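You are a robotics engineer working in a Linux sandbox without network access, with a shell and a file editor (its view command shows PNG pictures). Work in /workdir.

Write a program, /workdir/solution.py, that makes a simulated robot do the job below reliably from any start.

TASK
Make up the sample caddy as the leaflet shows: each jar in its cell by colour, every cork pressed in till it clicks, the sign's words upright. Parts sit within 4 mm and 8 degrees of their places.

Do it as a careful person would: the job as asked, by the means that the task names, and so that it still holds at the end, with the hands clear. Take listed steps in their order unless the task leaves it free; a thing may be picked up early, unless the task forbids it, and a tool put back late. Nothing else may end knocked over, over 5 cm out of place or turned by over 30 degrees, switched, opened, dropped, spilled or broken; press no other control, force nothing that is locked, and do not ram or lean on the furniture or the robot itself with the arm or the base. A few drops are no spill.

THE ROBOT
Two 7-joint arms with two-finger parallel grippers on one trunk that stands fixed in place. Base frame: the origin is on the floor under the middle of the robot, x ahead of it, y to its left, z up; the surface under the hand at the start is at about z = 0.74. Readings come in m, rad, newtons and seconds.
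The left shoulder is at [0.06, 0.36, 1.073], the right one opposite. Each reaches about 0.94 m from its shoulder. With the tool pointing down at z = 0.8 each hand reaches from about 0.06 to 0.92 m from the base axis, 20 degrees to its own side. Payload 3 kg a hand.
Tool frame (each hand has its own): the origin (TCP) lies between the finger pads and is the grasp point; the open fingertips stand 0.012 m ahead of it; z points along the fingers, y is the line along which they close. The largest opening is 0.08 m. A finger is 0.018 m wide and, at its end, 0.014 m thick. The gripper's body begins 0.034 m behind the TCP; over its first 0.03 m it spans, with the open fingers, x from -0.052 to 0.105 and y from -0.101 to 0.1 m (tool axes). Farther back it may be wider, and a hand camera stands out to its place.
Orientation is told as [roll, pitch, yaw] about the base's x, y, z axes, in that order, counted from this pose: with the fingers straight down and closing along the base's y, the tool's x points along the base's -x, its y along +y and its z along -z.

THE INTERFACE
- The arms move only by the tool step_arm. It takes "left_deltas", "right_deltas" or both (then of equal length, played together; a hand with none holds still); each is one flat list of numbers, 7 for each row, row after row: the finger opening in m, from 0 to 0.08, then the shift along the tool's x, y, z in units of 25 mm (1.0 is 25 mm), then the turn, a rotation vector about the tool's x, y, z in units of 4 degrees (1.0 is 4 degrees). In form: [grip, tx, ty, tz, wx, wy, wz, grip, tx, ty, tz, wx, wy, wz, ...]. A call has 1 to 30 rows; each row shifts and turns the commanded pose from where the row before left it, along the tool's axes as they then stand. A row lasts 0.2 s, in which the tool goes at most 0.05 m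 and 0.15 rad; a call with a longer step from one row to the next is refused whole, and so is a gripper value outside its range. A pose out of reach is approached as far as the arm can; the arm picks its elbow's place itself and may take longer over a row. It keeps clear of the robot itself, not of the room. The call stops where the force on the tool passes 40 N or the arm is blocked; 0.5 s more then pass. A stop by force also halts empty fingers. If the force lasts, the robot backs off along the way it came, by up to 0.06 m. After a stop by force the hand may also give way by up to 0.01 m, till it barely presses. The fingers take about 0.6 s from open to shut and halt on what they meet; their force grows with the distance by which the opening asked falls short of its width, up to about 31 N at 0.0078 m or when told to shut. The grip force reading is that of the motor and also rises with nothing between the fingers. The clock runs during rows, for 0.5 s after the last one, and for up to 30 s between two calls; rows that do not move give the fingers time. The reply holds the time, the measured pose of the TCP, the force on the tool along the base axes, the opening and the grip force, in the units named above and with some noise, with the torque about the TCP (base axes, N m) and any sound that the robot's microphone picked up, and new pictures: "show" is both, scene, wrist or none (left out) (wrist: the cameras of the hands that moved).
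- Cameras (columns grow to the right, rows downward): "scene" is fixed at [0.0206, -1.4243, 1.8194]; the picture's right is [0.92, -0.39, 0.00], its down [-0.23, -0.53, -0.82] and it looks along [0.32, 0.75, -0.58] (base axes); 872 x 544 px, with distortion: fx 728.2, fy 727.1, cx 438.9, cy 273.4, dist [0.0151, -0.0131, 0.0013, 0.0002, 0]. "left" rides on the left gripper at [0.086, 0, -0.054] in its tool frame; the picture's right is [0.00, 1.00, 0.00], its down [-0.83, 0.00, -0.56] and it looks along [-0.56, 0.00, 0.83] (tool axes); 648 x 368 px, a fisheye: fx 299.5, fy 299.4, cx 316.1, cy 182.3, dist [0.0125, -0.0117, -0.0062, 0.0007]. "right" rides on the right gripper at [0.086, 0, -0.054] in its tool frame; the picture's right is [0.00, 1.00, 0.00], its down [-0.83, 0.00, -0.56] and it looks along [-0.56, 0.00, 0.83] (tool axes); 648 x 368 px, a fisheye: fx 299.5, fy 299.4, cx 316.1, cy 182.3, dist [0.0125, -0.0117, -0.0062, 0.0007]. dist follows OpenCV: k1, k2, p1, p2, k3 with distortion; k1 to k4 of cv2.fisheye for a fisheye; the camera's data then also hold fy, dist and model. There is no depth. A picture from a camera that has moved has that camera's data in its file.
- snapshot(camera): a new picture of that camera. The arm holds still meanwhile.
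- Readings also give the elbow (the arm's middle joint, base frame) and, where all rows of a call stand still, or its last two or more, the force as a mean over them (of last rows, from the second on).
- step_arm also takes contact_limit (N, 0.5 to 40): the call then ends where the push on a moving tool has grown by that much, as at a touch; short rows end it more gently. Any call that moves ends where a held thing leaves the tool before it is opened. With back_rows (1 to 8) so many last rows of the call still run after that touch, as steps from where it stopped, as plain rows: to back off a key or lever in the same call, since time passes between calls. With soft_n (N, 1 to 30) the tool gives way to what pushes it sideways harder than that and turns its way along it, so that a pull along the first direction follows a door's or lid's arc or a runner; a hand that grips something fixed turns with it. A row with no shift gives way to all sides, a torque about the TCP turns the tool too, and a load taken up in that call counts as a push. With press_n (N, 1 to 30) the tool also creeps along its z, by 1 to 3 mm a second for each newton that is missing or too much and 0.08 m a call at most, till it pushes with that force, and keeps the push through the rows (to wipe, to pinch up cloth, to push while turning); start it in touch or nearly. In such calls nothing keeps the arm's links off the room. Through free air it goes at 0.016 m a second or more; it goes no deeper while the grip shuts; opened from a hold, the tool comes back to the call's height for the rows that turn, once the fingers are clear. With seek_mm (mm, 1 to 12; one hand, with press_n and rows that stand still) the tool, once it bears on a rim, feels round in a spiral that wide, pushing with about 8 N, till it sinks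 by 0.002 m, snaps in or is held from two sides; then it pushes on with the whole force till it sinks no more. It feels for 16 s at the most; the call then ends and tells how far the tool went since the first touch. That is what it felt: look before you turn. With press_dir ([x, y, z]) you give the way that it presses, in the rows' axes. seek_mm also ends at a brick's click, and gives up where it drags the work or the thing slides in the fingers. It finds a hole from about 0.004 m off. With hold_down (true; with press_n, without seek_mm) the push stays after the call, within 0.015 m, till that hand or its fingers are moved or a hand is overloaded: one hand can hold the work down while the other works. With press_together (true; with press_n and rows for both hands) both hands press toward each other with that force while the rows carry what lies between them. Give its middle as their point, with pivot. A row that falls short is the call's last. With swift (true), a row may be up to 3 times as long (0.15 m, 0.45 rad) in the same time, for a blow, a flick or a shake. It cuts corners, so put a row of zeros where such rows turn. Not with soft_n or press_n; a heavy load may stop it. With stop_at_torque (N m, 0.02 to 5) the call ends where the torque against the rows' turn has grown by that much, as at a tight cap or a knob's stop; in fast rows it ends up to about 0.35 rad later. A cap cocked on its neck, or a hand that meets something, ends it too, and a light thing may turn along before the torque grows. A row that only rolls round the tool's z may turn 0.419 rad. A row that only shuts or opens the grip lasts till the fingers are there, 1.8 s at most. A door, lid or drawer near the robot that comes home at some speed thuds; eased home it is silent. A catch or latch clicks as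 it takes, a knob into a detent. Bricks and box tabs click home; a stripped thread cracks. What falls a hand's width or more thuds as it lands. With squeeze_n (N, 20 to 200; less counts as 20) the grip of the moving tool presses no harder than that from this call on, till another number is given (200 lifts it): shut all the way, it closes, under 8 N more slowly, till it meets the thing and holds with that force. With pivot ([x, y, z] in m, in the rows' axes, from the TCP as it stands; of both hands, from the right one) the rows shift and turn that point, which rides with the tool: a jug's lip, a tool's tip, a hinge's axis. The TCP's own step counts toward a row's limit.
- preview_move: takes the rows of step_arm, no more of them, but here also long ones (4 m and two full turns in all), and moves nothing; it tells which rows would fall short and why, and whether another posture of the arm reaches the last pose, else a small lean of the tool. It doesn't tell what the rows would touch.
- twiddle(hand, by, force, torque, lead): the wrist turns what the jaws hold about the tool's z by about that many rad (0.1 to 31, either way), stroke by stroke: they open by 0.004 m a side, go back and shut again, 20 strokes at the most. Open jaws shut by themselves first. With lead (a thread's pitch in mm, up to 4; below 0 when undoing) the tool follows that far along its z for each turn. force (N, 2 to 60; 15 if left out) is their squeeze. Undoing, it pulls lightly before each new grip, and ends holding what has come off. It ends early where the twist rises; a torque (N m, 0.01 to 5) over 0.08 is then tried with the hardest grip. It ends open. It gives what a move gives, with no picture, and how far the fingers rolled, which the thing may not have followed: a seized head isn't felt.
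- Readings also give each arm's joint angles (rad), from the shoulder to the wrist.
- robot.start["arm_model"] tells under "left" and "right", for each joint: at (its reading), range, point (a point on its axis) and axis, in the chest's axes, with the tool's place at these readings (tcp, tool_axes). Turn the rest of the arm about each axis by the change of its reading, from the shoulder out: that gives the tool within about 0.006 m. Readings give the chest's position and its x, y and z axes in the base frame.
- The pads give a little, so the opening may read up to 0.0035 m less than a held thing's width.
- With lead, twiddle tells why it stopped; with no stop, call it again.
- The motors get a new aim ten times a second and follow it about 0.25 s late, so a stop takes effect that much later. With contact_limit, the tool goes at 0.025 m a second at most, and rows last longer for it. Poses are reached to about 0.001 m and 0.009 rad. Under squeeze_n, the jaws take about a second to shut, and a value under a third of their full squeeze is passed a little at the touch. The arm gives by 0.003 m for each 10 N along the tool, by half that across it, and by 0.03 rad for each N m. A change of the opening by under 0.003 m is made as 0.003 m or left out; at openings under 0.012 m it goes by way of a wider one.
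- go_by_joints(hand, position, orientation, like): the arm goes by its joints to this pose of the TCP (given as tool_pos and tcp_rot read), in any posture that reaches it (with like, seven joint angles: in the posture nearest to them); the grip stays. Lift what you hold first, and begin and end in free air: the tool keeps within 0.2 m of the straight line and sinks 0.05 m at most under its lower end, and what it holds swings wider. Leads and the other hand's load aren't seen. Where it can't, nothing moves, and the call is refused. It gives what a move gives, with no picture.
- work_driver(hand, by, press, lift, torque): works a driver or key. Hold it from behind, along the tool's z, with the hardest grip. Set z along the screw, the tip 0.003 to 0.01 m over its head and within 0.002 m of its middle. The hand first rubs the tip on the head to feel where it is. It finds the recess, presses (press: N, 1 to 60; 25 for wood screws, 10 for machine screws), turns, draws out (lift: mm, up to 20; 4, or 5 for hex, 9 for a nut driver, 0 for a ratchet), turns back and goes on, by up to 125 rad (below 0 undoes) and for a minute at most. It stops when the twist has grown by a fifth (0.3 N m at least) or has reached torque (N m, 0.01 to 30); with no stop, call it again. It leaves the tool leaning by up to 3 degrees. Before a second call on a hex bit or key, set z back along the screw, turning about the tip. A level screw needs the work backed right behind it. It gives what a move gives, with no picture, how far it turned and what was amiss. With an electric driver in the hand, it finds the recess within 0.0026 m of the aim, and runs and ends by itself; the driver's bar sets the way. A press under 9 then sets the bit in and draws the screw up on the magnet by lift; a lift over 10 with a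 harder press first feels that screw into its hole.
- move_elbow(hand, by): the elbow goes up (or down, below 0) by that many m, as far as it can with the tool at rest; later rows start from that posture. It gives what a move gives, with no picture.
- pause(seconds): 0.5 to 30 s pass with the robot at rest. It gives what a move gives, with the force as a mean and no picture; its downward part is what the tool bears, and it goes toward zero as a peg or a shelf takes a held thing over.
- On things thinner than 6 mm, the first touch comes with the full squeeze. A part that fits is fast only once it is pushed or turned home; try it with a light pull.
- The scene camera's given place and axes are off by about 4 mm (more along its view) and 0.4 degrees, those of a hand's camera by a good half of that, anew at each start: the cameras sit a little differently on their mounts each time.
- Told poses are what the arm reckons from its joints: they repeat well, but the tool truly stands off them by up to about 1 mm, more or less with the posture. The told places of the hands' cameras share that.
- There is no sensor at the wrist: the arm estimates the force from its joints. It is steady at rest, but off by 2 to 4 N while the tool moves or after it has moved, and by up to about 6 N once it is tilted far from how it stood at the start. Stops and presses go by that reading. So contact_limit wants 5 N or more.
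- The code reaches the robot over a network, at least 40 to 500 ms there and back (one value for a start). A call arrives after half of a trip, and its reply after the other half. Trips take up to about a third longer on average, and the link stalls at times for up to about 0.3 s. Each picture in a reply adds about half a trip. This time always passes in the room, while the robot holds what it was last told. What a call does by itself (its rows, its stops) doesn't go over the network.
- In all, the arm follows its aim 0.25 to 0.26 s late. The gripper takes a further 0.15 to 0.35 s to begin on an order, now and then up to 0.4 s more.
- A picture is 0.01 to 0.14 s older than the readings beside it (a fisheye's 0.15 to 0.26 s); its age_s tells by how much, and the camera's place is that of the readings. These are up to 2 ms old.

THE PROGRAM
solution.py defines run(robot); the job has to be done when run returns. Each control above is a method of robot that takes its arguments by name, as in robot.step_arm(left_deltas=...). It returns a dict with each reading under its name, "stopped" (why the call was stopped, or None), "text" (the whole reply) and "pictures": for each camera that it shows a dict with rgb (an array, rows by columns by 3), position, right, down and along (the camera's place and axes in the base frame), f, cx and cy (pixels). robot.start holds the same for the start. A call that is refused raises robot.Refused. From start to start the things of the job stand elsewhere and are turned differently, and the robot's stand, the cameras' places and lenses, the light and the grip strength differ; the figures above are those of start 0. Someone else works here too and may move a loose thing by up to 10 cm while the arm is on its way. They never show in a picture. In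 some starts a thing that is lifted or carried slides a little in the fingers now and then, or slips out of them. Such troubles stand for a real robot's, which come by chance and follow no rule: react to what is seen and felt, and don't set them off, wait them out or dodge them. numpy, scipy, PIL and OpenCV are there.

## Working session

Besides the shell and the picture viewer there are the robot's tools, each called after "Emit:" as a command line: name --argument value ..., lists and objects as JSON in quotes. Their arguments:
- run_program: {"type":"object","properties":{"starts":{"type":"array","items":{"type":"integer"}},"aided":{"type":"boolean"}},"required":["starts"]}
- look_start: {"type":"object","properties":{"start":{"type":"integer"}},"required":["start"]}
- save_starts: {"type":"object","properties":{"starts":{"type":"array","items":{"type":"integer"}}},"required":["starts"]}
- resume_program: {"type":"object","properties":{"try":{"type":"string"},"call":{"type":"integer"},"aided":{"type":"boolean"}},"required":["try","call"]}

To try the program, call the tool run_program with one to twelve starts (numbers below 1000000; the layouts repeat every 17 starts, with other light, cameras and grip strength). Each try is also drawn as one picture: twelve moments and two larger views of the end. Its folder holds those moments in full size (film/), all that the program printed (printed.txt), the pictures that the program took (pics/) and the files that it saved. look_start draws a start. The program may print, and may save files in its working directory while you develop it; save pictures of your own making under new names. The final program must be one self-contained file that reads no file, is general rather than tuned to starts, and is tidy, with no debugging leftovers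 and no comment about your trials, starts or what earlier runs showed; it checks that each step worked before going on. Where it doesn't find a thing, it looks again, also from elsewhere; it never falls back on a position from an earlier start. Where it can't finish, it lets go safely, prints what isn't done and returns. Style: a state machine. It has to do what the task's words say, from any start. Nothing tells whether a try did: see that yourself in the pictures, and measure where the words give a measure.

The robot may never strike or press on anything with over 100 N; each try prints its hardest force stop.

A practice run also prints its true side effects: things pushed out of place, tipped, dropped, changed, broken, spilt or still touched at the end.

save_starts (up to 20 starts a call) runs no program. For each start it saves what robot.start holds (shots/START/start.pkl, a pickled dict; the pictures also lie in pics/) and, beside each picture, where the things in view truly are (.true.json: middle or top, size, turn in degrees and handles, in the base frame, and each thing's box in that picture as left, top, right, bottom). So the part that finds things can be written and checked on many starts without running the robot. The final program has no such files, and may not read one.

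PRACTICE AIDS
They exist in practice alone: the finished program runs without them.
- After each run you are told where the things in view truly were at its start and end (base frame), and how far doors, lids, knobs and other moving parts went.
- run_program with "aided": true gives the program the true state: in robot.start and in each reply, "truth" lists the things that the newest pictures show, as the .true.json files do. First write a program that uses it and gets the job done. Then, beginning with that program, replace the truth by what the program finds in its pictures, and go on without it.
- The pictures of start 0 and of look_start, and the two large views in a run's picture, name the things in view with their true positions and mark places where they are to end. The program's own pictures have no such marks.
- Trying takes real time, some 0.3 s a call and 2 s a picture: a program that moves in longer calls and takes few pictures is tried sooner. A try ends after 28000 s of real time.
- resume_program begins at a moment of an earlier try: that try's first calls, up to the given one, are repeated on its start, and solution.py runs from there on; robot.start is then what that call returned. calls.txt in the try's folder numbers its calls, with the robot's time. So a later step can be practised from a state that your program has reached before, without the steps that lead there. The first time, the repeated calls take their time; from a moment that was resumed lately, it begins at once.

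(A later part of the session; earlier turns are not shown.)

```bash
cd /workdir; cat src/d_vision.py src/e_find.py
```

```text
# ------------------------------------------------------------------ seeing

def sample(image, pixels, method=cv2.INTER_LINEAR):
    """An image's values at pixels given as an array of rows by columns by two."""
    return cv2.remap(image, np.ascontiguousarray(pixels, np.float32), None, method)


def white_balance(picture):
    """The gains that give the table top, which fills much of the picture, its known colour."""
    pixels = cv2.blur(np.asarray(picture["rgb"], np.float32), (5, 5))[::4, ::4].reshape(-1, 3)
    casts = np.log(pixels[(pixels[:, 1] > 25) & (pixels[:, 1] < 170)] / TABLE_COLOUR + 0.01)
    casts -= casts[:, 1:2]
    cast = np.zeros(3)
    for reach in (0.18, 0.12, 0.08, 0.06):
        alike = np.linalg.norm(casts - cast, axis=1) < reach
        cast = np.median(casts[alike], axis=0) if alike.sum() > 100 else cast
    return np.exp(-cast).astype(np.float32)


class View:
    """One picture of a hand camera. `blockers` are the (shape, pose) pairs of the hands and their loads."""

    def __init__(self, picture, mount, gains, blockers):
        self.picture, self.rgb, self.gains = picture, np.asarray(picture["rgb"]), gains
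        axes = Rotation.from_matrix(np.array([picture[k] for k in ("right", "down", "along")]).T)
        self.told = frame(picture["position"], axes.as_matrix())
        self.camera = self.told @ mount
        self.focal = np.array([picture["f"], picture["fy"]])
        self.middle = np.array([picture["cx"], picture["cy"]])
        self.distortion = picture["dist"]
        self.blockers = blockers

    @property
    def eye(self):
        return origin(self.camera)

    def shrunk(self, point, pixel=0.001):
        """The picture with pixels of a given size at a point; rounded edges look crisp in it."""
        scale = min(1.0, np.linalg.norm(point - self.eye) / (pixel * self.focal[0]))
        (f, fy), (cx, cy) = self.focal * scale, (self.middle + 0.5) * scale - 0.5
        rgb = cv2.resize(self.rgb, None, fx=scale, fy=scale, interpolation=cv2.INTER_AREA)
        return View(dict(self.picture, rgb=rgb, f=f, fy=fy, cx=cx, cy=cy),
                    inverse(self.told) @ self.camera, self.gains, self.blockers)

    def project(self, points):
        local = (points - self.eye) @ self.camera[:3, :3]
        out = np.hypot(local[..., 0], local[..., 1]) + 1e-12
        off_axis = np.minimum(np.arctan2(out, local[..., 2]), 1.3)
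        bent = off_axis * np.polyval([*self.distortion[::-1], 1], off_axis ** 2)
        return local[..., :2] * (bent / out)[..., None] * self.focal + self.middle

    def linearised(self, points):
        """The pixels of points, and how they move with a shift (point, base axis, pixel axis)."""
        pixels = self.project(points[:, None] + np.vstack([np.zeros(3), 1e-4 * np.eye(3)]))
        return pixels[:, 0], (pixels[:, 1:] - pixels[:, :1]) / 1e-4

    def shows(self, points, others=(), own=None):
        """Which points lie in the lens's circle with no hand or other thing before them."""
        half = np.array(self.rgb.shape[1::-1]) / 2
        off = self.project(points) - half
        shown = (abs(off) < half - 4).all(1) & (np.linalg.norm(off, axis=1) < 0.93 * half[0])
        blockers = [(shape, pose) for shape, pose in self.blockers if shape is not own]
        for things, margin in ((blockers, 0.002), (others, 0.0)):
            for shape, pose in things:
                if shown.any():
                    back = inverse(pose)
                    shown[shown] = ~shape.hides(apply(back, points[shown]), apply(back, self.eye), margin)
        return shown

    def edges_of(self, shape, pose, others=()):
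        """The shape's visible edge points, with pixels, pixel shifts and normals in the picture."""
        points, directions = shape.outline(apply(inverse(pose), self.eye))
        points, directions = apply(pose, points), directions @ pose[:3, :3].T
        shown = self.shows(points, others, shape)
        pixels, shifts = self.linearised(points[shown])
        along = unit(np.einsum("pa,pab->pb", directions[shown], shifts))
        return points[shown], pixels, shifts, np.c_[-along[:, 1], along[:, 0]]

    def smooth(self):
        return cv2.GaussianBlur(self.rgb * self.gains, (0, 0), 0.7)

    def edge_field(self):
        """Cosine and sine of twice the gradient's direction, fading where the picture is flat."""
        light = np.log(self.smooth + 25)
        dx, dy = (cv2.Sobel(light, -1, *order, scale=1 / 8) for order in ((1, 0), (0, 1)))
        tensor = np.dstack([(dx * dx).sum(2), (dy * dy).sum(2), (dx * dy).sum(2)])
        xx, yy, xy = cv2.split(cv2.GaussianBlur(tensor, (0, 0), 0.7))
        return np.dstack([xx - yy, 2 * xy]) / (xx + yy + 0.018 ** 2)[..., None]

    def has_colour(self, points, colour):
        middle, width, saturation, value = COLOURS[colour]
        found = sample(self.smooth, self.project(points)) / 255
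        h, s, v = cv2.split(cv2.cvtColor(found, cv2.COLOR_RGB2HSV))
        return ((abs(wrapped(h - middle)) <= width) & (s >= saturation[0]) & (s <= saturation[1])
                & (v >= value[0]) & (v <= value[1]))

    def busy(self):
        return cv2.GaussianBlur(np.linalg.norm(self.edge_field, axis=2), (0, 0), 2)

    def edge_strength(self, points):
        return sample(self.busy, self.project(points))

    def nearest_edges(self, pixels, normals, reach):
        """How far along its normal the picture's edge lies from each pixel, and its contrast."""
        steps = np.arange(-reach - 1.5, reach + 1.6, 0.25)
        profile = sample(self.smooth, pixels[:, None] + normals[:, None] * steps[:, None], cv2.INTER_CUBIC)
        contrast = np.linalg.norm(profile[:, 6:] - profile[:, :-6], axis=2)
        before, here, after = contrast[:, :-2], contrast[:, 1:-1], contrast[:, 2:]
        steps = steps[4:-4]
        merit = np.sqrt(here) * np.exp(-0.5 * (steps / reach) ** 2) * (here >= before) * (here > after)
        pick = np.arange(len(pixels)), merit.argmax(1)
        bend = np.minimum(before[pick] - 2 * here[pick] + after[pick], -1e-6)
        return steps[pick[1]] + 0.125 * (before[pick] - after[pick]) / bend, here[pick] * (merit[pick] > 0)


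def match(shape, pose, views, offsets=np.zeros((1, 3)), others=()):
    """How well the pictures show the shape's edges, from 0 to 1, for each offset of the pose."""
    total, count = np.zeros(len(offsets)), 0
    for view in views:
        _, pixels, shifts, normals = view.edges_of(shape, pose, others)
        if len(pixels):
            spots = pixels + (offsets @ shifts.transpose(1, 0, 2).reshape(3, -1)).reshape(len(offsets), -1, 2)
            wanted = np.c_[normals[:, 0] ** 2 - normals[:, 1] ** 2, 2 * normals.prod(1)]
            total += sample(view.edge_field, spots).reshape(len(offsets), -1) @ wanted.ravel()
            count += len(pixels)
    return total / (count + 10)


def search(shape, poses, views, offsets, others=()):
    """The best (match, pose) among the poses, each tried at all the offsets."""
    best = -1.0, poses[0]
    for pose in poses:
        scores = match(shape, pose, views, offsets, others)
        if scores.max() > best[0]:
            best = scores.max(), moved(pose, offsets[scores.argmax()])
    return best


def edge_equations(shape, pose, view, others, reach):
    """Points, pixel misses and the misses' gradients, weighted against stray edges."""
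    points, pixels, shifts, normals = view.edges_of(shape, pose, others)
    if not len(points):
        return points, np.zeros(0), points
    miss, contrast = view.nearest_edges(pixels, normals, reach)
    weight = np.clip(contrast / 25 - 0.15, 0, 1) / np.sqrt(1 + (miss / (0.3 * reach)) ** 2) / reach
    return points, miss * weight, np.einsum("pab,pb->pa", shifts, normals) * weight[:, None]


def turned(shape, pose, axis, degrees):
    middle = frame(apply(pose, shape.centre))
    return middle @ turn(axis, degrees) @ inverse(middle) @ pose


def twisted(pose, about, twist):
    """The pose after a shift and a turn that are given in the frame `about`."""
    return about @ frame(twist[:3], rotation(twist[3:])) @ inverse(about) @ pose


def twist_rows(points, gradients, about):
    axes = about[:3, :3]
    return np.hstack([gradients @ axes, np.cross(points - origin(about), gradients) @ axes])


def fit(shape, pose, views, freedom, axes=np.eye(3), others=(), reaches=(4, 3, 2, 2, 1.5, 1.5)):
    """Lays the shape's edges on those of the pictures.

    `freedom` tells how far the shape may shift along and turn about `axes`.
    """
    spread = np.r_[freedom[:3], np.radians(freedom[3:])]
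    start, gone = pose, np.zeros(6)
    about = frame(apply(pose, shape.centre), axes)
    for reach in reaches:
        points, misses, gradients = (np.concatenate(part) for part in zip(
            *(edge_equations(shape, pose, view, others, reach) for view in views)))
        rows = twist_rows(points, gradients, about) * spread
        gone += np.linalg.solve(rows.T @ rows + np.eye(6), rows.T @ misses - gone)
        pose = twisted(start, about, gone * spread)
    return pose


def fit_mount(shape, pose, views):
    """How a camera sits off its told place, from its pictures of one shape that lies flat."""
    spread = np.r_[0.004, 0.004, 0, 0, 0, 0.05, [0.003] * 3, [0.005] * 3]
    start, about, gone = pose, frame(origin(pose)), np.zeros(12)
    for view in views:
        view.camera = view.told
    poses = [turned(shape, pose, Z, degrees) for degrees in (-1, 0, 1)]
    offsets = [origin(search(shape, poses, [view], grid([0.009] * 3, 0.001))[1]) - origin(pose) for view in views]
    rows = np.vstack([np.c_[X, Y, -view.told[:3, :3]] for view in views])
    shifts = [0, 1, 6, 7, 8]
    gone[shifts] = np.linalg.lstsq(rows, np.concatenate(offsets), rcond=None)[0] / spread[shifts]
    for reach in (6, 4, 3, 2, 2, 1.5, 1.5, 1.5):
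        pose = twisted(start, about, (gone * spread)[:6])
        mount = twisted(np.eye(4), np.eye(4), (gone * spread)[6:])
        rows, misses = [], []
        for view in views:
            view.camera = view.told @ mount
            points, miss, gradients = edge_equations(shape, pose, view, (), reach)
            rows.append(np.hstack([twist_rows(points, gradients, about),
                                   -twist_rows(points, gradients, view.camera)]) * spread)
            misses.append(miss)
        rows = np.vstack(rows)
        gone += np.linalg.solve(rows.T @ rows + np.eye(12), rows.T @ np.concatenate(misses) - gone)
    return mount, pose


def ground_map(views, measure, height, area):
    """Spots 5 mm apart over an area (x0, x1, y0, y1), and a measure's mean over the pictures."""
    xs, ys = np.arange(*area[:2], 0.005), np.arange(*area[2:], 0.005)
    spots = np.stack(np.meshgrid(xs, ys, [height], indexing="ij"), -1)[:, :, 0]
    votes, weights = np.zeros(spots.shape[:2]), np.zeros(spots.shape[:2])
    for view in views:
        steepness = unit(view.eye - spots)[..., 2]
        weight = steepness ** 4 * (steepness > 0.55)
        weight[weight > 0] *= view.shows(spots[weight > 0])
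        votes += weight * measure(view, spots)
        weights += weight
    return spots, votes / (weights + 0.01)


def colour_map(views, colour, height, area):
    return ground_map(views, lambda view, spots: view.has_colour(spots, colour), height, area)


def peaks(spots, share, size, count, least):
    """The spots about which a patch of that size is richest, the best first."""
    share = cv2.GaussianBlur(share, (0, 0), size / 0.015)
    found = []
    while len(found) < count and share.max() > least:
        found.append(spots.reshape(-1, 3)[share.argmax()])
        share[np.linalg.norm(spots - found[-1], axis=2) < size] = 0
    return found


def best_views(views, point, count=3):
    """The pictures that show a point from nearest by."""
    around = point + grid((0.02, 0.02, 0), 0.02)
    merit = [view.shows(around).mean() / np.linalg.norm(view.eye - point) ** 2 for view in views]
    return [views[i] for i in np.argsort(merit)[::-1][:count] if merit[i] >= 0.3 * max(merit)]


# ------------------------------------------------------------------ finding things

FLAT = np.array([0.004, 0.004, 0, 0, 0, 3])
LOOSE = np.array([0.003, 0.003, 0.003, 5, 5, 3])
ROUND_MATCH = 0.48


def best(findings):
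    """The best of some (match, pose) pairs."""
    return max(findings, key=lambda each: each[0], default=(0.0, None))


def centred(shape, pose, spot):
    """The pose, shifted level so that the shape's middle comes over the spot."""
    return moved(pose, (spot - apply(pose, shape.centre)) * (1, 1, 0))


def settle(shape, pose, views, reach, turns=(0,), others=(), freedom=FLAT):
    """Looks for a shape that rests near a pose; gives (match, pose)."""
    poses = [turned(shape, pose, Z, degrees) for degrees in turns]
    offsets = grid((reach, reach, 0), np.clip(reach / 8, 0.001, 0.003))
    pose = fit(shape, search(shape, poses, views, offsets, others)[1], views, freedom, others=others)
    return match(shape, pose, views, others=others)[0], pose


def scan(shape, pose, views):
    """Looks for a flat-lying shape that has been pushed away from a pose."""
    offsets = grid((0.03, 0.03, 0), 0.003)
    rough = best(search(shape, [moved(turned(shape, pose, Z, degrees), tile) for degrees in range(-30, 31, 5)],
                        views, offsets) for tile in grid((0.12, 0.12, 0), 0.06) if np.linalg.norm(tile) < 0.15)
    return settle(shape, rough[1], views, 0.004, (-2, 0, 2))


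def find_caddy(views, area):
    """The caddy is looked for about dark patches amid wood, which could be its floor."""
    spots, dark = colour_map(views, "dark", TABLE + CADDY_FLOOR, area)
    wood = cv2.GaussianBlur(colour_map(views, "wood", TABLE + CADDY_TOP, area)[1], (0, 0), 8)
    bare = colour_map(views, "table", TABLE + CADDY_FLOOR, area)[1]
    found = (0.0, None)
    for spot in peaks(spots, dark * wood * (1 - 0.7 * bare), 0.06, 6, 0.005):
        near = best_views(views, spot)
        poses = [shift(*spot[:2], TABLE) @ turn(Z, yaw) @ shift(*np.negative(CAVITY_MIDDLE), 0)
                 for yaw in range(0, 360, 5)]
        rough = search(CADDY, poses, near, grid((0.036, 0.036, 0), 0.003))[1]
        found = best([found, settle(CADDY, rough, near, 0.004, (-2, 0, 2))])
        if found[0] > 0.6:
            break
    return found


def find_boards(views, area):
    """The rack and the jars' board, each as (match, pose), from the large tan patches."""
    boards = []
    for spot in peaks(*colour_map(views, "tan", BOARD, area), 0.25, 2, 0.3):
        near = best_views(views, spot)
        facing = centred(JAR_BOARD, shift(*spot) @ turn(Z, -90), spot)
        score, pose = settle(JAR_BOARD, facing, near, 0.054, range(-30, 31, 3))
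        boards.append((settle(RACK, pose, near, 0.006, (-1, 0, 1)), (score, pose)))
    boards.sort(key=lambda each: each[1][0] - each[0][0])
    return best(rack for rack, _ in boards[:1]), best(board for _, board in boards[1:])


def find_table(views):
    """The part of the table that the job is on, as (x0, x1, y0, y1)."""
    spots, bare = colour_map(views, "table", TABLE, (0.30, 0.80, -0.75, 0.85))
    ys = spots[0, bare.mean(0) > 0.3, 1]
    return (0.24, 1.0, ys[0], ys[-1]) if len(ys) > 100 else None


def room_shape(area):
    """What the hands must keep off: the table and what stands at its ends."""
    right, left = area[2:]
    return Blocks([box((0.2, 1.3), (right, left), (0.6, TABLE)),
                   box((-0.6, 1.3), (left, left + 0.3), (0, 1.8)),
                   box((0.2, 1.3), (right - 0.5, right), (0.6, 0.86))])


def find_leaflet(views, area, behind, others):
    """The leaflet leans back on its easel; its foot is the white band beyond x = behind."""
    spots, white = colour_map(views, "white", TABLE + 0.004, (behind, behind + 0.06, area[2] + 0.1, area[3] - 0.1))
    band = (white > 0.5).sum(0) >= 2
    band &= np.convolve(band, np.ones(16))[:len(band)] > 10
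    if band.sum() < 12:
        return 0.0, None
    foot = np.median(spots[(white > 0.5).argmax(0)[band], 0, 0])
    corner = shift(foot, spots[0, band, 1].max(), TABLE)
    return settle(LEAFLET, corner @ turn(Y, LEAFLET_LEAN), views, 0.024, others=others)


def resting_poses(shape, tilt, ground=TABLE):
    """The ways in which a round thing may rest at a tilt."""
    poses = [turn(Z, yaw) @ turn(Y, tilt) for yaw in range(0, 360, 360 if tilt % 180 == 0 else 45 if tilt < 45 else 20)]
    return [moved(pose, Z * (ground - lowest([(shape, pose)]))) for pose in poses]


def find_round(shape, spot, views, reach, others=(), grounds=(TABLE, BOARD)):
    """Looks for a jar or a cork about a spot, however it rests; leaning is taken as less likely."""
    small, offsets = [view.shrunk(spot) for view in views], grid((reach, reach, 0), 0.002)
    found = []
    for tilt, ground in itertools.product(TILTS[shape], grounds):
        rough = [search(shape, [centred(shape, pose, spot)], small, offsets, others)
                 for pose in resting_poses(shape, tilt, ground)]
        freedom = np.array([0.003, 0.003, 0.001] + [3 if tilt % 180 else 0.3] * 2 + [8])
        for _, pose in sorted(rough, key=lambda each: -each[0])[:2]:
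            pose = fit(shape, pose, small, freedom, others=others, reaches=(3, 2, 1.5))
            pose = search(shape, [pose], views, grid([0.001] * 3, 0.0005), others)[1]
            pose = fit(shape, pose, views, freedom, others=others, reaches=(3, 2, 1.5))
            found.append((match(shape, pose, views, others=others)[0] - 0.08 * (tilt == 20), pose))
    return best(found)


def find_jar(colour, views, area, others=()):
    """A jar is looked for about the patches of its colour."""
    found = (0.0, None)
    for spot in peaks(*colour_map(views, colour, TABLE + 0.035, area), 0.05, 6, 0.12):
        near = best_views(views, spot)
        score, pose = find_round(JAR, spot, near, 0.016, others)
        if colour_share(JAR, pose, near, colour) > 0.3:
            found = best([found, (score, pose)])
        if found[0] > 0.55:
            break
    return found


def colour_share(shape, pose, views, colour):
    """How much of a round thing's core has the colour in the pictures."""
    core = apply(pose, shape.centre + grid((shape.width / 3, shape.width / 3, shape.height / 2.5), 0.005))
    seen = np.concatenate([view.has_colour(core[None], colour)[0, view.shows(core)] for view in views])
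    return seen.sum() / (len(seen) + 1)


def find_corks(views, area, others=()):
    """Corks are looked for wherever the pictures are tan and not plain; the best come first."""
    height = TABLE + 0.017
    spots, tan = colour_map(views, "tan", height, area)
    busy = ground_map(views, View.edge_strength, height, area)[1]
    likely = (cv2.blur(tan, (3, 3)) > 0.5) & (cv2.blur(busy, (7, 7)) > 0.12)
    for shape, pose in others:
        likely[likely] = shape.distance(apply(inverse(pose), spots[likely] + 0.002 * Z)) > 0.008
    offsets = np.vstack([grid((0.02, 0.02, 0), 0.0025) + Z * lift for lift in (0, 0.008)])
    poses = resting_poses(CORK, 0) + resting_poses(CORK, 90)[::2]
    rough = []
    for row, column in np.unique(np.argwhere(likely) // 8, axis=0):
        spot = spots[0, 0] + np.array([8 * row + 3.5, 8 * column + 3.5, 0]) * 0.005
        rough.append(search(CORK, [centred(CORK, pose, spot) for pose in poses], best_views(views, spot), offsets, others))
    corks = []
    for score, pose in distinct(rough)[:12]:
        spot = apply(pose, CORK.centre)
        near = best_views(views, spot)
        score, pose = find_round(CORK, spot, near, 0.008, others)
        if colour_share(CORK, pose, near, "tan") > 0.5 and gap((CORK, pose), others) > -0.005:
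            corks.append((score, pose))
    return distinct(corks)


def distinct(corks):
    """Of (match, pose) pairs that overlap only the best is kept."""
    kept = []
    for score, pose in sorted(corks, key=lambda each: -each[0]):
        if all(np.linalg.norm(apply(pose, CORK.centre) - apply(other, CORK.centre)) > 0.028 for _, other in kept):
            kept.append((score, pose))
    return kept


def fallen_poses(figure):
    """The ways in which a plate or the spoon may lie: first those that are level on something, then those that lean."""
    for kinds in ([(90, ground) for ground in LEVELS], [(lean, TABLE + 0.006) for lean in range(0, 121, 10)]):
        poses = [moved(turn(X, lean), Z * (ground - lowest([(figure, turn(X, lean))]))) for lean, ground in kinds]
        yield [turn(Z, yaw) @ pose for pose in poses for yaw in range(0, 360, 6)]


def unrest(figure, pose, others):
    """How far a thing floats above all others or lies inside one; upright, it may stand in a slot."""
    foot = lowest([(figure, pose)]) - TABLE
    sunk = -min(shape.distance(apply(inverse(place) @ pose, figure.points)).min() for shape, place in others)
    return max(min(foot, gap((figure, pose), others)), -foot, 2 * sunk * (angle(pose[:3, 2], Z) > 8))


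def likeness(figure, pose, views, others=()):
    """How much the pictures look like a figure at a pose: all pieces of its rim, its marks and its plain parts."""
    def busy(points):
        seen = [view.edge_strength(points[None])[0, view.shows(points, others)] for view in views]
        return np.concatenate(seen + [[0.3]]).mean()

    rim = [match(piece, pose, views, others=others)[0] for piece in figure.pieces]
    return (min(rim) + np.mean(rim)) / 2 + 0.5 * (busy(apply(pose, figure.marked)) - busy(apply(pose, figure.plain)))


def find_fallen(shape, likely, spot, reach, views, others):
    """Looks for a plate or the spoon at some likely poses and within reach of a spot; gives (likeness, pose) pairs."""
    def alike(pose, other):
        return np.linalg.norm(apply(pose, figure.skin) - apply(other, figure.skin), axis=1).max() < 0.008

    figure, found = FIGURES[shape], []
    small, offsets = [view.shrunk(spot, 0.002) for view in views], grid((0.033, 0.033, 0), 0.003)
    for poses, doubt in zip(fallen_poses(figure), (0.0, 0.1)):
        rough = [search(figure, [centred(figure, pose, spot + tile)], small, offsets)
                 for tile in grid((reach - 0.033, reach - 0.033, 0), 0.066) for pose in poses]
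        rough = [pose for score, pose in rough if score > 0.25 and unrest(figure, pose, others) < 0.009]
        kept = [(pose, -0.1) for pose in likely]
        for pose in sorted(rough, key=lambda pose: -likeness(figure, pose, small)):
            if len(kept) < 20 and not any(alike(pose, other) for other, _ in kept):
                kept.append((pose, doubt))
        for pose, against in kept:
            pose = settle(figure, pose, small, 0.012, (-4, -2, 0, 2, 4), others)[1]
            loose = fit(figure, fit(figure, pose, small, LOOSE, others=others), views, LOOSE / 2, others=others)
            for pose, extra in ((fit(figure, pose, views, FLAT / 2, others=others), 0.0), (loose, 0.05)):
                extra += 40 * max(0, unrest(figure, pose, others) - 0.003)
                found.append((likeness(figure, pose, views + small, others) - against - extra, pose))
        if best(found)[0] > 0.6:
            break
    return found
```

```bash
cd /workdir; cat src/f_arm.py src/g_plan.py
```

```text
# ------------------------------------------------------------------ the robot

SWIVELS = (0, 0.3, -0.3, 0.6, -0.6)
STILL_ROWS = 3


class Trouble(Exception):
    """A step did not work out."""


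class Thing:
    """Something on the table; `sure` is false while it has to be looked for."""

    def __init__(self, name, shape, pose=None):
        self.name, self.shape, self.pose = name, shape, pose
        self.sure = pose is not None

    @property
    def body(self):
        return self.shape, self.pose

    @property
    def centre(self):
        return apply(self.pose, self.shape.centre)

    def seen_at(self, pose):
        self.pose, self.sure = pose, True

    def missed(self, why):
        self.sure = False
        return Trouble(f"the {self.name} {why}")


class Chain:
    """An arm's joints, as the robot describes them. The third joint's angle is called the swivel."""

    # Balls that cover the forearm: how far each lies from the elbow toward the wrist, and their radii.
    SHARES, RADII = np.array([0, 0.5, 1]), np.array([0.13, 0.105, 0.09])

    def __init__(self, model, chest):
        self.points, self.axes = apply(chest, model["point"]), unit(model["axis"]) @ chest[:3, :3].T
        self.rest, (self.low, self.high) = np.array(model["at"]), np.transpose(model["range"])
        self.tool = chest @ frame(model["tcp"], np.transpose(model["tool_axes"]))

    def forward(self, joints):
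        """The tool's pose, and a point and a direction for each joint's axis."""
        pose, points, axes = np.eye(4), [], []
        for point, axis, change in zip(self.points, self.axes, joints - self.rest):
            points.append(apply(pose, point))
            axes.append(pose[:3, :3] @ axis)
            swing = rotation(axis * change)
            pose = pose @ frame(point - swing @ point, swing)
        return pose @ self.tool, np.array(points), np.array(axes)

    def solve(self, target, joints, swivel=None, rounds=8):
        """The joints that reach a pose by the least change, with a given swivel if any."""
        for _ in range(rounds):
            pose, points, axes = self.forward(joints)
            miss = np.r_[origin(target) - origin(pose), rotation_vector(target[:3, :3] @ pose[:3, :3].T)]
            slopes = np.hstack([np.cross(axes, origin(pose) - points), axes]).T
            if swivel is not None:
                slopes, miss = np.vstack([slopes, np.eye(7)[2]]), np.r_[miss, swivel - joints[2]]
            if abs(miss).max() < 0.001:
                break
            change = slopes.T @ np.linalg.solve(slopes @ slopes.T + 1e-4 * np.eye(len(miss)), miss)
            joints = joints + change / max(1, abs(change).max() / 0.4)
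        return joints

    def track(self, way, joints, swivel=None):
        return [joints := self.solve(pose, joints, swivel, 3) for pose in way]

    def strain(self, way, postures, obstacles):
        """Zero while the arm gets to each pose with its forearm free and its joints at ease; 1 is too much."""
        poses, points, _ = map(np.array, zip(*map(self.forward, postures)))
        postures = np.array(postures)
        balls = (points[:, 3:4] + self.SHARES[:, None] * (points[:, 4:5] - points[:, 3:4])).reshape(-1, 3)
        overlap = max((self.RADII - shape.distance(apply(inverse(pose), balls)).reshape(-1, 3)).max()
                      for shape, pose in obstacles)
        spare = np.minimum(postures - self.low, self.high - postures).min()
        miss = np.linalg.norm(poses[:, :3, 3] - np.array(way)[:, :3, 3], axis=1).max()
        return (max(0, overlap / 0.02) + np.clip(1 - spare / 0.15, 0, 3) / 3 + max(0, miss / 0.015 - 0.2)
                + np.clip(abs(postures[:, 2]).max() - 0.7, 0, 0.5))


class Rig:
    """Both arms, the robot's latest reply, and whether a click has been heard."""

    def __init__(self, robot):
        self.robot, self.reply = robot, robot.start
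        self.left, self.right = Arm(self, "left"), Arm(self, "right")
        self.arms = (self.left, self.right)
        self.clicked = False

    def other(self, arm):
        return self.left if arm is self.right else self.right

    def call(self, control, ways, **options):
        """Makes one call that takes arms along their ways, and takes note of what came of it."""
        try:
            self.reply = control(**options)
        except self.robot.Refused as refusal:
            raise Trouble(str(refusal)) from refusal
        self.clicked |= any(sound in self.reply["text"].partition("heard:")[2] for sound in ("snap", "click"))
        for arm, way in ways.items():
            arm.follow(way, pressing="press_n" in options)
        for arm in self.arms:
            if (lost := arm.lost_load()) and arm in ways:
                raise Trouble(f"the {lost.name} has slipped out of the fingers")

    def play(self, ways, look=False, **options):
        """Takes arms through their lists of poses, a row for each; gives the new views, if any."""
        count = max(map(len, ways.values())) + STILL_ROWS * look
        ways = {arm: way + way[-1:] * (count - len(way)) for arm, way in ways.items()}
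        for first in range(0, count, 30):
            parts = {arm: way[first:first + 30] for arm, way in ways.items()}
            rows = {f"{arm.side}_deltas": arm.rows(part) for arm, part in parts.items()}
            if look and first + 30 >= count:
                options["show"] = "wrist"
            self.call(self.robot.step_arm, parts, **rows, **options)
            if self.reply["stopped"]:
                break
        return [self.view(arm) for arm in ways if "show" in options]

    def view(self, arm):
        loads = [each.load.body for each in self.arms if each.load]
        return View(self.reply["pictures"][arm.side], arm.mount, arm.gains, [each.hand for each in self.arms] + loads)

    def travel(self, routes, look=False, step=0.04):
        """Moves arms through free air, each by way of its own list of poses."""
        views = self.play({arm: arm.way([arm.aim] + route, step) for arm, route in routes.items()}, look)
        if self.reply["stopped"]:
            raise Trouble(self.reply["stopped"])
        for arm, route in routes.items():
            if np.linalg.norm(origin(arm.pose) - origin(route[-1])) > 0.025:
                raise Trouble(f"the {arm.side} hand fell short of its aim")
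        return views


class Arm:
    """One arm: its readings, the pose it was last told (`aim`), and what it holds.

    `hold` is the load's pose in the tool frame.
    """

    def __init__(self, rig, side):
        self.rig, self.side = rig, side
        self.outward = 1 if side == "left" else -1
        chest = frame(rig.reply["chest position"], np.transpose(rig.reply["chest axes"]))
        self.chain = Chain(rig.reply["arm_model"][side], chest)
        self.shoulder = self.chain.points[0]
        self.aim, self.opening = self.pose, 0.08
        self.mount, self.gains = np.eye(4), white_balance(rig.reply["pictures"][side])
        self.load, self.hold, self.held_width = None, None, None
        self.first_view = View(rig.reply["pictures"][side], self.mount, self.gains, [])
        self.camera_in_tool = inverse(self.pose) @ self.first_view.told

    @property
    def pose(self):
        axes = Rotation.from_euler("xyz", self.rig.reply[f"{self.side}_tcp_rot"]).as_matrix()
        return frame(self.rig.reply[f"{self.side}_tool_pos"], axes) @ turn(Y, 180)

    @property
    def joints(self):
        return np.array(self.rig.reply[f"{self.side}_joint angles"])

    @property
    def width(self):
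        return self.rig.reply[f"{self.side}_gripper_width"]

    @property
    def hand(self):
        return hand_shape(round(1000 * self.width)), self.pose

    def bodies(self, pose, opening=None):
        """The hand and its load as they would be with the tool at a pose."""
        hand = hand_shape(round(1000 * (self.width if opening is None else opening))), pose
        return [hand] + ([(self.load.shape, pose @ self.hold)] if self.load else [])

    def imagined_view(self, pose, blockers):
        view = copy.copy(self.first_view)
        view.camera, view.blockers = pose @ self.camera_in_tool, self.bodies(pose) + blockers
        return view

    # ---- reach

    def attitude(self, pose):
        """The tool's swing from straight down and its yaw (rad), the yaw as the wrist can turn to it."""
        swing = swing_between(-Z, pose[:3, 2])[:3, :3]
        middle = heading(swing.T @ self.wrist(pose)[1]) - 45 * self.outward
        return np.r_[rotation_vector(swing)[:2], math.radians(middle + self.wrist_turn(pose))]

    def wrist(self, pose):
        """The wrist's place from the shoulder, and the way from it to the tool's axis."""
        along = pose[:3, 2]
        flange = origin(pose) - 0.207 * along - self.shoulder
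        out = unit(flange - along * (flange @ along))
        return flange - 0.088 * out, out

    def stretch(self, pose):
        """How far the wrist is from the shoulder; the straight arm spans 0.72 m."""
        return np.linalg.norm(self.wrist(pose)[0])

    def wrist_turn(self, pose):
        """About how far the last joint stands from the middle of its range."""
        return wrapped(heading(-self.wrist(pose)[1] @ pose[:3, :3]) + 45 * self.outward)

    def reaches(self, *poses):
        """A quick test of reach; `fits` is the thorough one."""
        return all(0.26 < self.stretch(pose) < 0.716 and abs(self.wrist_turn(pose)) < 152 for pose in poses)

    def fits(self, pose, obstacles):
        way = self.way([self.chain.tool, pose], 0.1, 0.3)
        postures = (self.chain.track(way + [pose], self.chain.rest, swivel)[-1:] for swivel in (None, *SWIVELS))
        return any(self.chain.strain([pose], posture, obstacles) < 0.05 for posture in postures)

    def strain(self, route, obstacles, swivel=None):
        """The strain along a route, if the arm takes the given swivel at its first pose."""
        way = self.way(route)
        joints = self.chain.solve(route[0], self.chain.solve(route[0], self.joints), swivel)
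        return self.chain.strain(way, self.chain.track(way, joints), obstacles)

    def effort(self, pose):
        return np.linalg.norm(self.attitude(pose) - self.attitude(self.aim))

    # ---- moves

    def way(self, route, step=0.04, swing=0.125):
        """A pose for each row, straight from the first pose of the route through the others."""
        poses = []
        for start, end in zip(route, route[1:]):
            before, after = (np.r_[origin(pose), self.attitude(pose)] for pose in (start, end))
            change = after - before
            count = math.ceil(max(np.linalg.norm(change[:3]) / step, np.linalg.norm(change[3:]) / swing, 0.1))
            for x, y, z, swing_x, swing_y, yaw in np.linspace(before, after, count + 1)[1:]:
                poses.append(frame((x, y, z), rotation((swing_x, swing_y, 0)) @ rotation(Z * yaw)) @ turn(Y, 180))
        return poses

    def rows(self, way):
        steps = [inverse(before) @ after for before, after in zip([self.aim] + way, way)]
        return [float(value) for step in steps for value in
                (self.opening, *origin(step) / 0.025, *np.degrees(rotation_vector(step[:3, :3])) / 4)]

    def follow(self, way, pressing):
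        """Brings the aim up to date after a call. A press shifts it unseen, which shows in the next free move."""
        reply, pose = self.rig.reply, self.pose
        if "commanded pose is now the measured" in reply["text"]:
            self.aim = pose
        elif reply["stopped"]:
            spots = [placed(end, origin(start) + share * (origin(end) - origin(start)))
                     for start, end in zip([self.aim] + way, way) for share in np.linspace(0, 1, 21)]
            self.aim = min(spots, key=lambda spot: np.linalg.norm(origin(spot) - origin(pose))
                           + 0.1 * np.linalg.norm(spot[:3, :3] - pose[:3, :3]))
        else:
            self.aim = way[-1]
        if not pressing and np.linalg.norm(reply[f"{self.side}_ft_force"]) < 6:
            if np.linalg.norm(origin(pose) - origin(self.aim)) > 0.0018:
                self.aim = placed(self.aim, origin(pose))
            if np.linalg.norm(rotation_vector(pose[:3, :3].T @ self.aim[:3, :3])) > 0.012:
                self.aim = placed(pose, origin(self.aim))

    def go(self, *route, look=False, step=0.04):
        return self.rig.travel({self: list(route)}, look, step)

    def creep(self, target, limit=9, step=0.01):
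        """Goes slowly to a pose and tells whether it got there without a touch."""
        self.rig.play({self: self.way([self.aim, target], step)}, contact_limit=limit)
        return not self.rig.reply["stopped"]

    def steer(self, target):
        """Moves by the measured miss, which is finer than aiming at the target itself."""
        swing = target[:3, :3] @ self.pose[:3, :3].T
        if np.linalg.norm(rotation_vector(swing)) < 0.004:
            swing = np.eye(3)
        self.go(frame(origin(self.aim) + origin(target) - origin(self.pose), swing @ self.aim[:3, :3]))

    def press(self, force, way, **options):
        """Presses straight down, all along a way."""
        down = [float(value) for value in self.aim[:3, :3].T @ -Z]
        self.rig.play({self: way}, press_n=force, press_dir=down, **options)

    def swivel_to(self, swivel):
        """Swings the elbow round, in steps so small that the tool stays where it is."""
        aim, start = self.aim, self.joints[2]
        orientation = Rotation.from_matrix((aim @ turn(Y, 180))[:3, :3]).as_euler("xyz")
        for value in np.linspace(start, swivel, math.ceil(abs(swivel - start) / 0.45) + 1)[1:]:
            like = self.chain.solve(aim, self.joints, value)
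            self.rig.call(self.rig.robot.go_by_joints, {self: [aim]}, hand=self.side, position=origin(aim).tolist(),
                          orientation=orientation.tolist(), like=like.tolist())

    # ---- the fingers

    def jaws(self, opening):
        """Opens or shuts the fingers; a jolt halts them, so after one they are told again."""
        self.opening = opening
        self.rig.play({self: [self.aim]})
        if self.rig.reply["stopped"]:
            self.rig.play({self: [self.aim]})

    def take(self, thing, hold):
        self.load, self.hold, self.held_width = thing, hold, self.width
        thing.seen_at(self.pose @ hold)

    def lost_load(self):
        """Keeps track of the load, and gives it if it has left the fingers."""
        load = self.load
        if load:
            load.pose = self.pose @ self.hold
            if self.width < 0.4 * self.held_width:
                self.load, load.sure = None, False
        return None if self.load else load

    def release(self, opening):
        self.load = None
        self.jaws(opening)


# ------------------------------------------------------------------ planning

# The ways to sweep the table: the near and the far x, the height, the yaw and the lean.
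SWEEPS = ((0.455, 0.70, 1.0, 0, 12), (0.44, 0.66, 1.03, 0, 25), (0.52, 0.72, 1.0, 35, 12), (0.52, 0.72, 1.0, -35, 12))
STANDING_TILTS = (0, 5, 10, 15, 20, 24)


def face_grip(point, flip, tilt=0):
    """A tool pose in a thing's frame that closes along its y; tilt above 0 lifts the camera."""
    return frame(point) @ turn(Z, flip) @ turn(Y, 180 + tilt)


def usual_grip(shape, outward):
    """The grip on the top of a plate or the spoon; each hand takes its own end of the sign and leans away from the other."""
    if shape is SIGN:
        return face_grip((-0.03 * outward, 0, SIGN.height - 0.008), 90 - 90 * outward, -30)
    return face_grip((0, 0, 0.094 if shape is SPOON else 0.037), 180)


def spun_like(pose, model):
    """A round thing's pose, turned about its own axis so that it lies as much like the model as it can."""
    return placed(swing_between(model[:3, 2], pose[:3, 2]) @ model, origin(pose))


def backed(pose, distance=0.06):
    return pose @ shift(0, 0, -distance)


def looking_at(point, yaw, distance, steep=27):
    """A tool pose whose camera has the point in its free middle, `steep` degrees off the vertical."""
    pose = tool_pose(point, yaw, steep - 27, yaw)
    return pose @ turn(Y, -27) @ shift(0, 0, -distance) @ turn(Y, 27) @ shift(-0.086, 0, 0.054)


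def centred_hold(shape, hold):
    """Where a thing comes to lie once the pads have closed on it from both sides."""
    grip_point = apply(inverse(hold), np.zeros(3))
    if shape not in (JAR, CORK):
        anchor, now = grip_point * (1, 0, 1), hold[:3, 1]
        wanted = Y * np.sign(now[1])
    elif by_its_ends(inverse(hold)):
        anchor, now = shape.centre, hold[:3, 2]
        wanted = Y * np.sign(now[1])
    else:
        anchor, now = grip_point * Z, hold[:3, 2]
        wanted = now * (1, 0, 1)
    about = frame(apply(hold, anchor))
    hold = about @ swing_between(now, wanted) @ inverse(about) @ hold
    return moved(hold, -Y * apply(hold, anchor)[1])


def round_grips(shape, pose):
    """Tool poses, in its own frame, that take a jar or a cork; the plainest first."""
    lean, top_side = angle(pose[:3, 2], Z), heading(pose[2, :3])
    if lean < 40:
        top = shape.height - 0.0015 * (shape is CORK)
        return [face_grip((0, 0, top - 0.00006 * abs(tilt)), spin, tilt)
                for tilt in (0, 10, -10, 20, -20, 30, 40, 47, 52) for spin in range(0, 360, 10)]
    if lean > 140:
        return [face_grip(shape.centre, spin, 180 + tilt) for tilt in (45, 35, 20) for spin in range(0, 360, 15)]
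    waist, backs = ((0, 0, 0.030), (-0.002, 0.002)) if shape is JAR else ((0, 0, 0.016), (0.002, 0.005))
    across = [face_grip(waist, roll, lean - slant) @ turn(Z, flip) for roll in (0, 15, -15, 30, -30)
              for slant in (45, 35, 25, 50, 10, 0, -15, -30, -45) for flip in (0, 180)]
    by_ends = [face_grip(shape.centre, roll, 90) @ turn(Z, flip)
               for roll in (0, 15, -15, 30, -30, 45, -45) for flip in (90, -90)]
    return [backed(turn(Z, top_side) @ grip, back) for grip in across + by_ends for back in backs]


def by_its_ends(grip):
    return abs(grip[2, 1]) > 0.7


def bent_grip(grip, changes):
    """A grip on a round thing after three turns and two shifts, each from -1 to 1 of what the pads forgive."""
    slack = 20 if by_its_ends(grip) else 9
    return grip @ frame(axes=rotation(np.radians(changes[:3] * (slack, 12, slack)))) @ shift(
        0.004 * changes[3], 0, -0.004 * changes[4])


def setting_pose(shape, hold, tilt):
    """The tool's pose that rests a round load at a tilt on the origin, with the least lean of the hand."""
    axis = (turn(Y, 180) @ hold)[:3, 2]
    tool = turn(unit(np.cross(axis, Z)), angle(axis, Z) - tilt) @ turn(Y, 180)
    return moved(tool, -apply(tool @ hold, shape.centre) * (1, 1, 0) - Z * lowest([(shape, tool @ hold)]))


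def can_stand(shape, grip):
    """Whether a grip lets the hand set a round thing down so nearly upright that it falls on its foot."""
    tool = setting_pose(shape, inverse(grip), STANDING_TILTS[-1])
    return lowest([(hand_shape(50), tool)]) > 0.004


def width_in(shape, grip):
    """The opening that just goes round a thing."""
    return 2 * abs(apply(inverse(grip), shape.skin)[:, 1]).max()


def free_spots(views, area, half_sizes, wanted):
    """Spots of bare table with that much room about them, the nearest to the wanted one first."""
    spots, bare = colour_map(views, "table", TABLE + 0.008, area)
    window = np.ones([2 * round(size / 0.005) + 1 for size in half_sizes], np.uint8)
    solid = cv2.medianBlur((bare > 0.5).astype(np.uint8), 3)
    free = spots[cv2.erode(solid, window, borderValue=0) > 0] * (1, 1, 0) + TABLE * Z
    return free[np.argsort(np.linalg.norm(free[:, :2] - wanted, axis=1))]
```

```bash
cd /workdir; cat src/h_scene.py
```

```text
# ------------------------------------------------------------------ what stands where

class Stage(enum.Enum):
    LOOSE = enum.auto()
    PUT_IN = enum.auto()
    PRESSED = enum.auto()
    DONE = enum.auto()


class Part(Thing):
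    """A thing that goes into the caddy: its seat there, and how far above it it first meets a rim."""

    def __init__(self, name, shape, seat, entry, colour=None, in_rack=None):
        super().__init__(name, shape)
        self.seat, self.entry, self.colour = seat, entry, colour
        self.rack_seat = self.in_rack = in_rack
        self.stage = Stage.LOOSE
        self.searches = self.hard_grips = self.set_downs = self.shifts = self.insertions = self.presses = 0


def cell(colour):
    column, row = CELLS[colour]
    x, y = CAVITY_MIDDLE
    return shift(x + (1 - column) * CELL_PITCH, y + (0.5 - row) * CELL_PITCH, CADDY_FLOOR)


class Scene:
    """What is known of the table, and the looks that keep it true."""

    def __init__(self):
        self.caddy, self.rack, self.leaflet = Thing("caddy", CADDY), Thing("rack", RACK), Thing("leaflet", LEAFLET)
        middle = shift(*CAVITY_MIDDLE, CADDY_FLOOR)
        self.dividers = [Part("long divider", LONG_DIVIDER, middle, 0.030, in_rack=shift(0, -0.045, 0))]
        for name, side, y in (("first", -1, -0.135), ("second", 1, -0.09)):
            seat = middle @ shift(side * CELL_PITCH / 2, 0, 0) @ turn(Z, -90)
            self.dividers.append(Part(f"{name} short divider", SHORT_DIVIDER, seat, 0.030, in_rack=shift(0, y, 0)))
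        self.jars = {colour: Part(f"{colour} jar", JAR, cell(colour), 0.040, colour) for colour in CELLS}
        self.corks = [Part(f"cork of the {colour} jar", CORK, cell(colour) @ ON_JAR, 0.009, colour) for colour in CELLS]
        self.spoon = Part("spoon", SPOON, shift(*SPOON_HOLE, CADDY_FLOOR), 0.030, in_rack=shift(0.15, -0.05, 0))
        self.sign = Part("sign", SIGN, shift(*SLOT_MIDDLE, CADDY_FLOOR), 0.030, in_rack=np.eye(4))
        self.parts = [*self.dividers, *self.jars.values(), *self.corks, self.spoon, self.sign]
        self.loose_corks, self.room, self.boards = [], [], []
        self.area, self.overview = None, []
        self.empty_spots = []

    def bodies(self, *leaving_out):
        """All things of known place, as (shape, pose) pairs."""
        things = [self.caddy, self.rack, self.leaflet, *self.parts, *self.loose_corks]
        return [thing.body for thing in things if thing.sure and thing not in leaving_out]

    def near(self, thing):
        """The bodies that could hide a thing."""
        return [(shape, pose) for shape, pose in self.bodies(thing)
                if shape.distance(apply(inverse(pose), thing.centre[None]))[0] < thing.shape.radius + 0.06]

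    def ground_under(self, spot, margin):
        """The heights at which something may stand at a spot."""
        inside = -min(JAR_BOARD.distance(apply(inverse(pose), [(*spot[:2], TABLE + 0.004)]))[0]
                      for pose in self.boards + [self.rack.pose])
        return [BOARD] if inside > 0.0039 else [TABLE, BOARD] if inside > -margin else [TABLE]

    def on_rack(self, thing):
        return JAR_BOARD.distance(apply(inverse(self.rack.pose), [(*thing.centre[:2], TABLE + 0.004)]))[0] < 0

    def set_caddy(self, pose):
        for part in self.parts:
            if part.stage is not Stage.LOOSE:
                part.pose = pose @ inverse(self.caddy.pose) @ part.pose
        self.caddy.seen_at(pose)

    def set_rack(self, pose):
        self.rack.seen_at(pose)
        for part in self.parts:
            if part.in_rack is not None:
                part.seen_at(pose @ part.in_rack)

    def see_caddy(self, views):
        score, pose = settle(CADDY, self.caddy.pose, views, 0.008, (-2, 0, 2), self.near(self.caddy))
        if score < 0.45:
            raise self.caddy.missed("is not where it was")
        self.set_caddy(pose)

    def see_rack(self, views):
        score, pose = settle(RACK, self.rack.pose, views, 0.012, (-3, 0, 3), self.near(self.rack))
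        if score < 0.4:
            raise self.rack.missed("is not where it was")
        self.set_rack(pose)

    def see_leaflet(self, views):
        others = self.bodies(self.leaflet)
        if self.leaflet.sure:
            score, pose = settle(LEAFLET, self.leaflet.pose, views, 0.012, others=others)
        else:
            score, pose = find_leaflet(views, self.area, origin(self.rack.pose)[0] + 0.015, others)
        if score > 0.5:
            self.leaflet.seen_at(pose)

    def see_jar(self, jar, views):
        score, pose = find_jar(jar.colour, views, self.area)
        if score > ROUND_MATCH:
            jar.seen_at(pose)

    def doubt(self, shape, pose):
        """A finding counts for less where a hand has already found nothing."""
        return 0.08 * sum(np.linalg.norm(apply(pose, shape.centre) - spot) < 0.02 for spot in self.empty_spots)

    def see_corks(self, views):
        """Adds the corks that the pictures show to the loose ones."""
        found = distinct((score - self.doubt(CORK, pose), pose) for score, pose in find_corks(views, self.area, self.bodies()))
        self.loose_corks += [Thing("cork", CORK, pose) for score, pose in found if score > ROUND_MATCH]

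    def see_fallen(self, part, views, spot, reach):
        """Finds a plate or the spoon about a spot, and turns its frame so that its y points upward."""
        shape, others = part.shape, self.bodies(part) + [(JAR_BOARD, pose) for pose in self.boards]
        twins = [apply(pose, shape.centre) for other, pose in others if other is shape]
        likely = [part.pose] if part.sure else [self.rack.pose @ part.rack_seat, self.caddy.pose @ part.seat]
        score, pose = best((score - self.doubt(shape, pose), pose)
                           for score, pose in find_fallen(shape, likely, spot, reach, views, others)
                           if all(np.linalg.norm(apply(pose, shape.centre) - twin) > 0.01 for twin in twins))
        if score < 0.55:
            raise part.missed("is not found")
        part.seen_at(pose @ turn(Z, 180 * (pose[2, 1] < 0)))

    def see_round(self, thing, views):
        """Measures a loose jar or cork; tells whether it stands plainly upright."""
        shape, others, foot = thing.shape, self.near(thing), lowest([thing.body])
        grounds = self.ground_under(thing.centre, 0.03) + [foot] * bool(foot > BOARD + 0.004)
        score, pose = find_round(shape, thing.centre, views, 0.016, others, grounds)
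        if (score < ROUND_MATCH or gap((shape, pose), others) < -0.006
                or colour_share(shape, pose, views, thing.colour if shape is JAR else "tan") < 0.2):
            self.empty_spots.append(thing.centre)
            raise thing.missed("is not where it was")
        centre = apply(pose, shape.centre)
        standing = best(settle(shape, shift(*centre[:2], height), views, 0.006, others=others)
                        for height in self.ground_under(centre, 0.008))
        upright = angle(pose[:3, 2], Z) < 12 and standing[0] > score - 0.06
        thing.seen_at(standing[1] if upright else pose)
        return upright

    def see_load(self, arm, views):
        """The load's pose as the pictures show it.

        It can slide and swing in the fingers. From one side that is hard to tell, so it is
        believed only on strong evidence, or once the part has failed to go in.
        """
        part, tool, others = arm.load, arm.pose, self.near(arm.load)
        shape, axes = part.shape, tool[:3, :3]

        def refined(poses, offsets, freedom):
            pose = fit(shape, search(shape, poses, views, offsets, others)[1], views, np.array(freedom), axes, others)
            return match(shape, pose, views, others=others)[0], pose

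        two_sides = len(views) > 1
        along = 0.003 if shape in DIVIDERS else 0.0002 if shape in (CORK, SPOON) else 0.002
        score, pose = refined([tool @ arm.hold], grid((1.5 * along, 0.002, 0), 0.001) @ axes.T,
                              (along, 0.001, 0.0006, 0.3, 0.3, 0.3))
        if shape not in DIVIDERS and (part.insertions or shape is not SPOON):
            middle = tool @ shift(0, (inverse(tool) @ pose - arm.hold)[1, 3], 0)
            slides = (grid((0.010, 0, 0.012), 0.001) @ axes.T if two_sides else
                      np.outer(np.arange(-8 if part.insertions else 0, 14), -0.001 * Z))
            slid = refined([middle @ turn(Y, swing) @ arm.hold for swing in sorted(range(-24, 25, 2), key=abs)],
                           slides, (along, 0.001, 0.001, 0.3, 1, 0.3))
            if slid[0] > score + (0.06 if two_sides or part.insertions else 0.22):
                return slid[1]
        return pose
```

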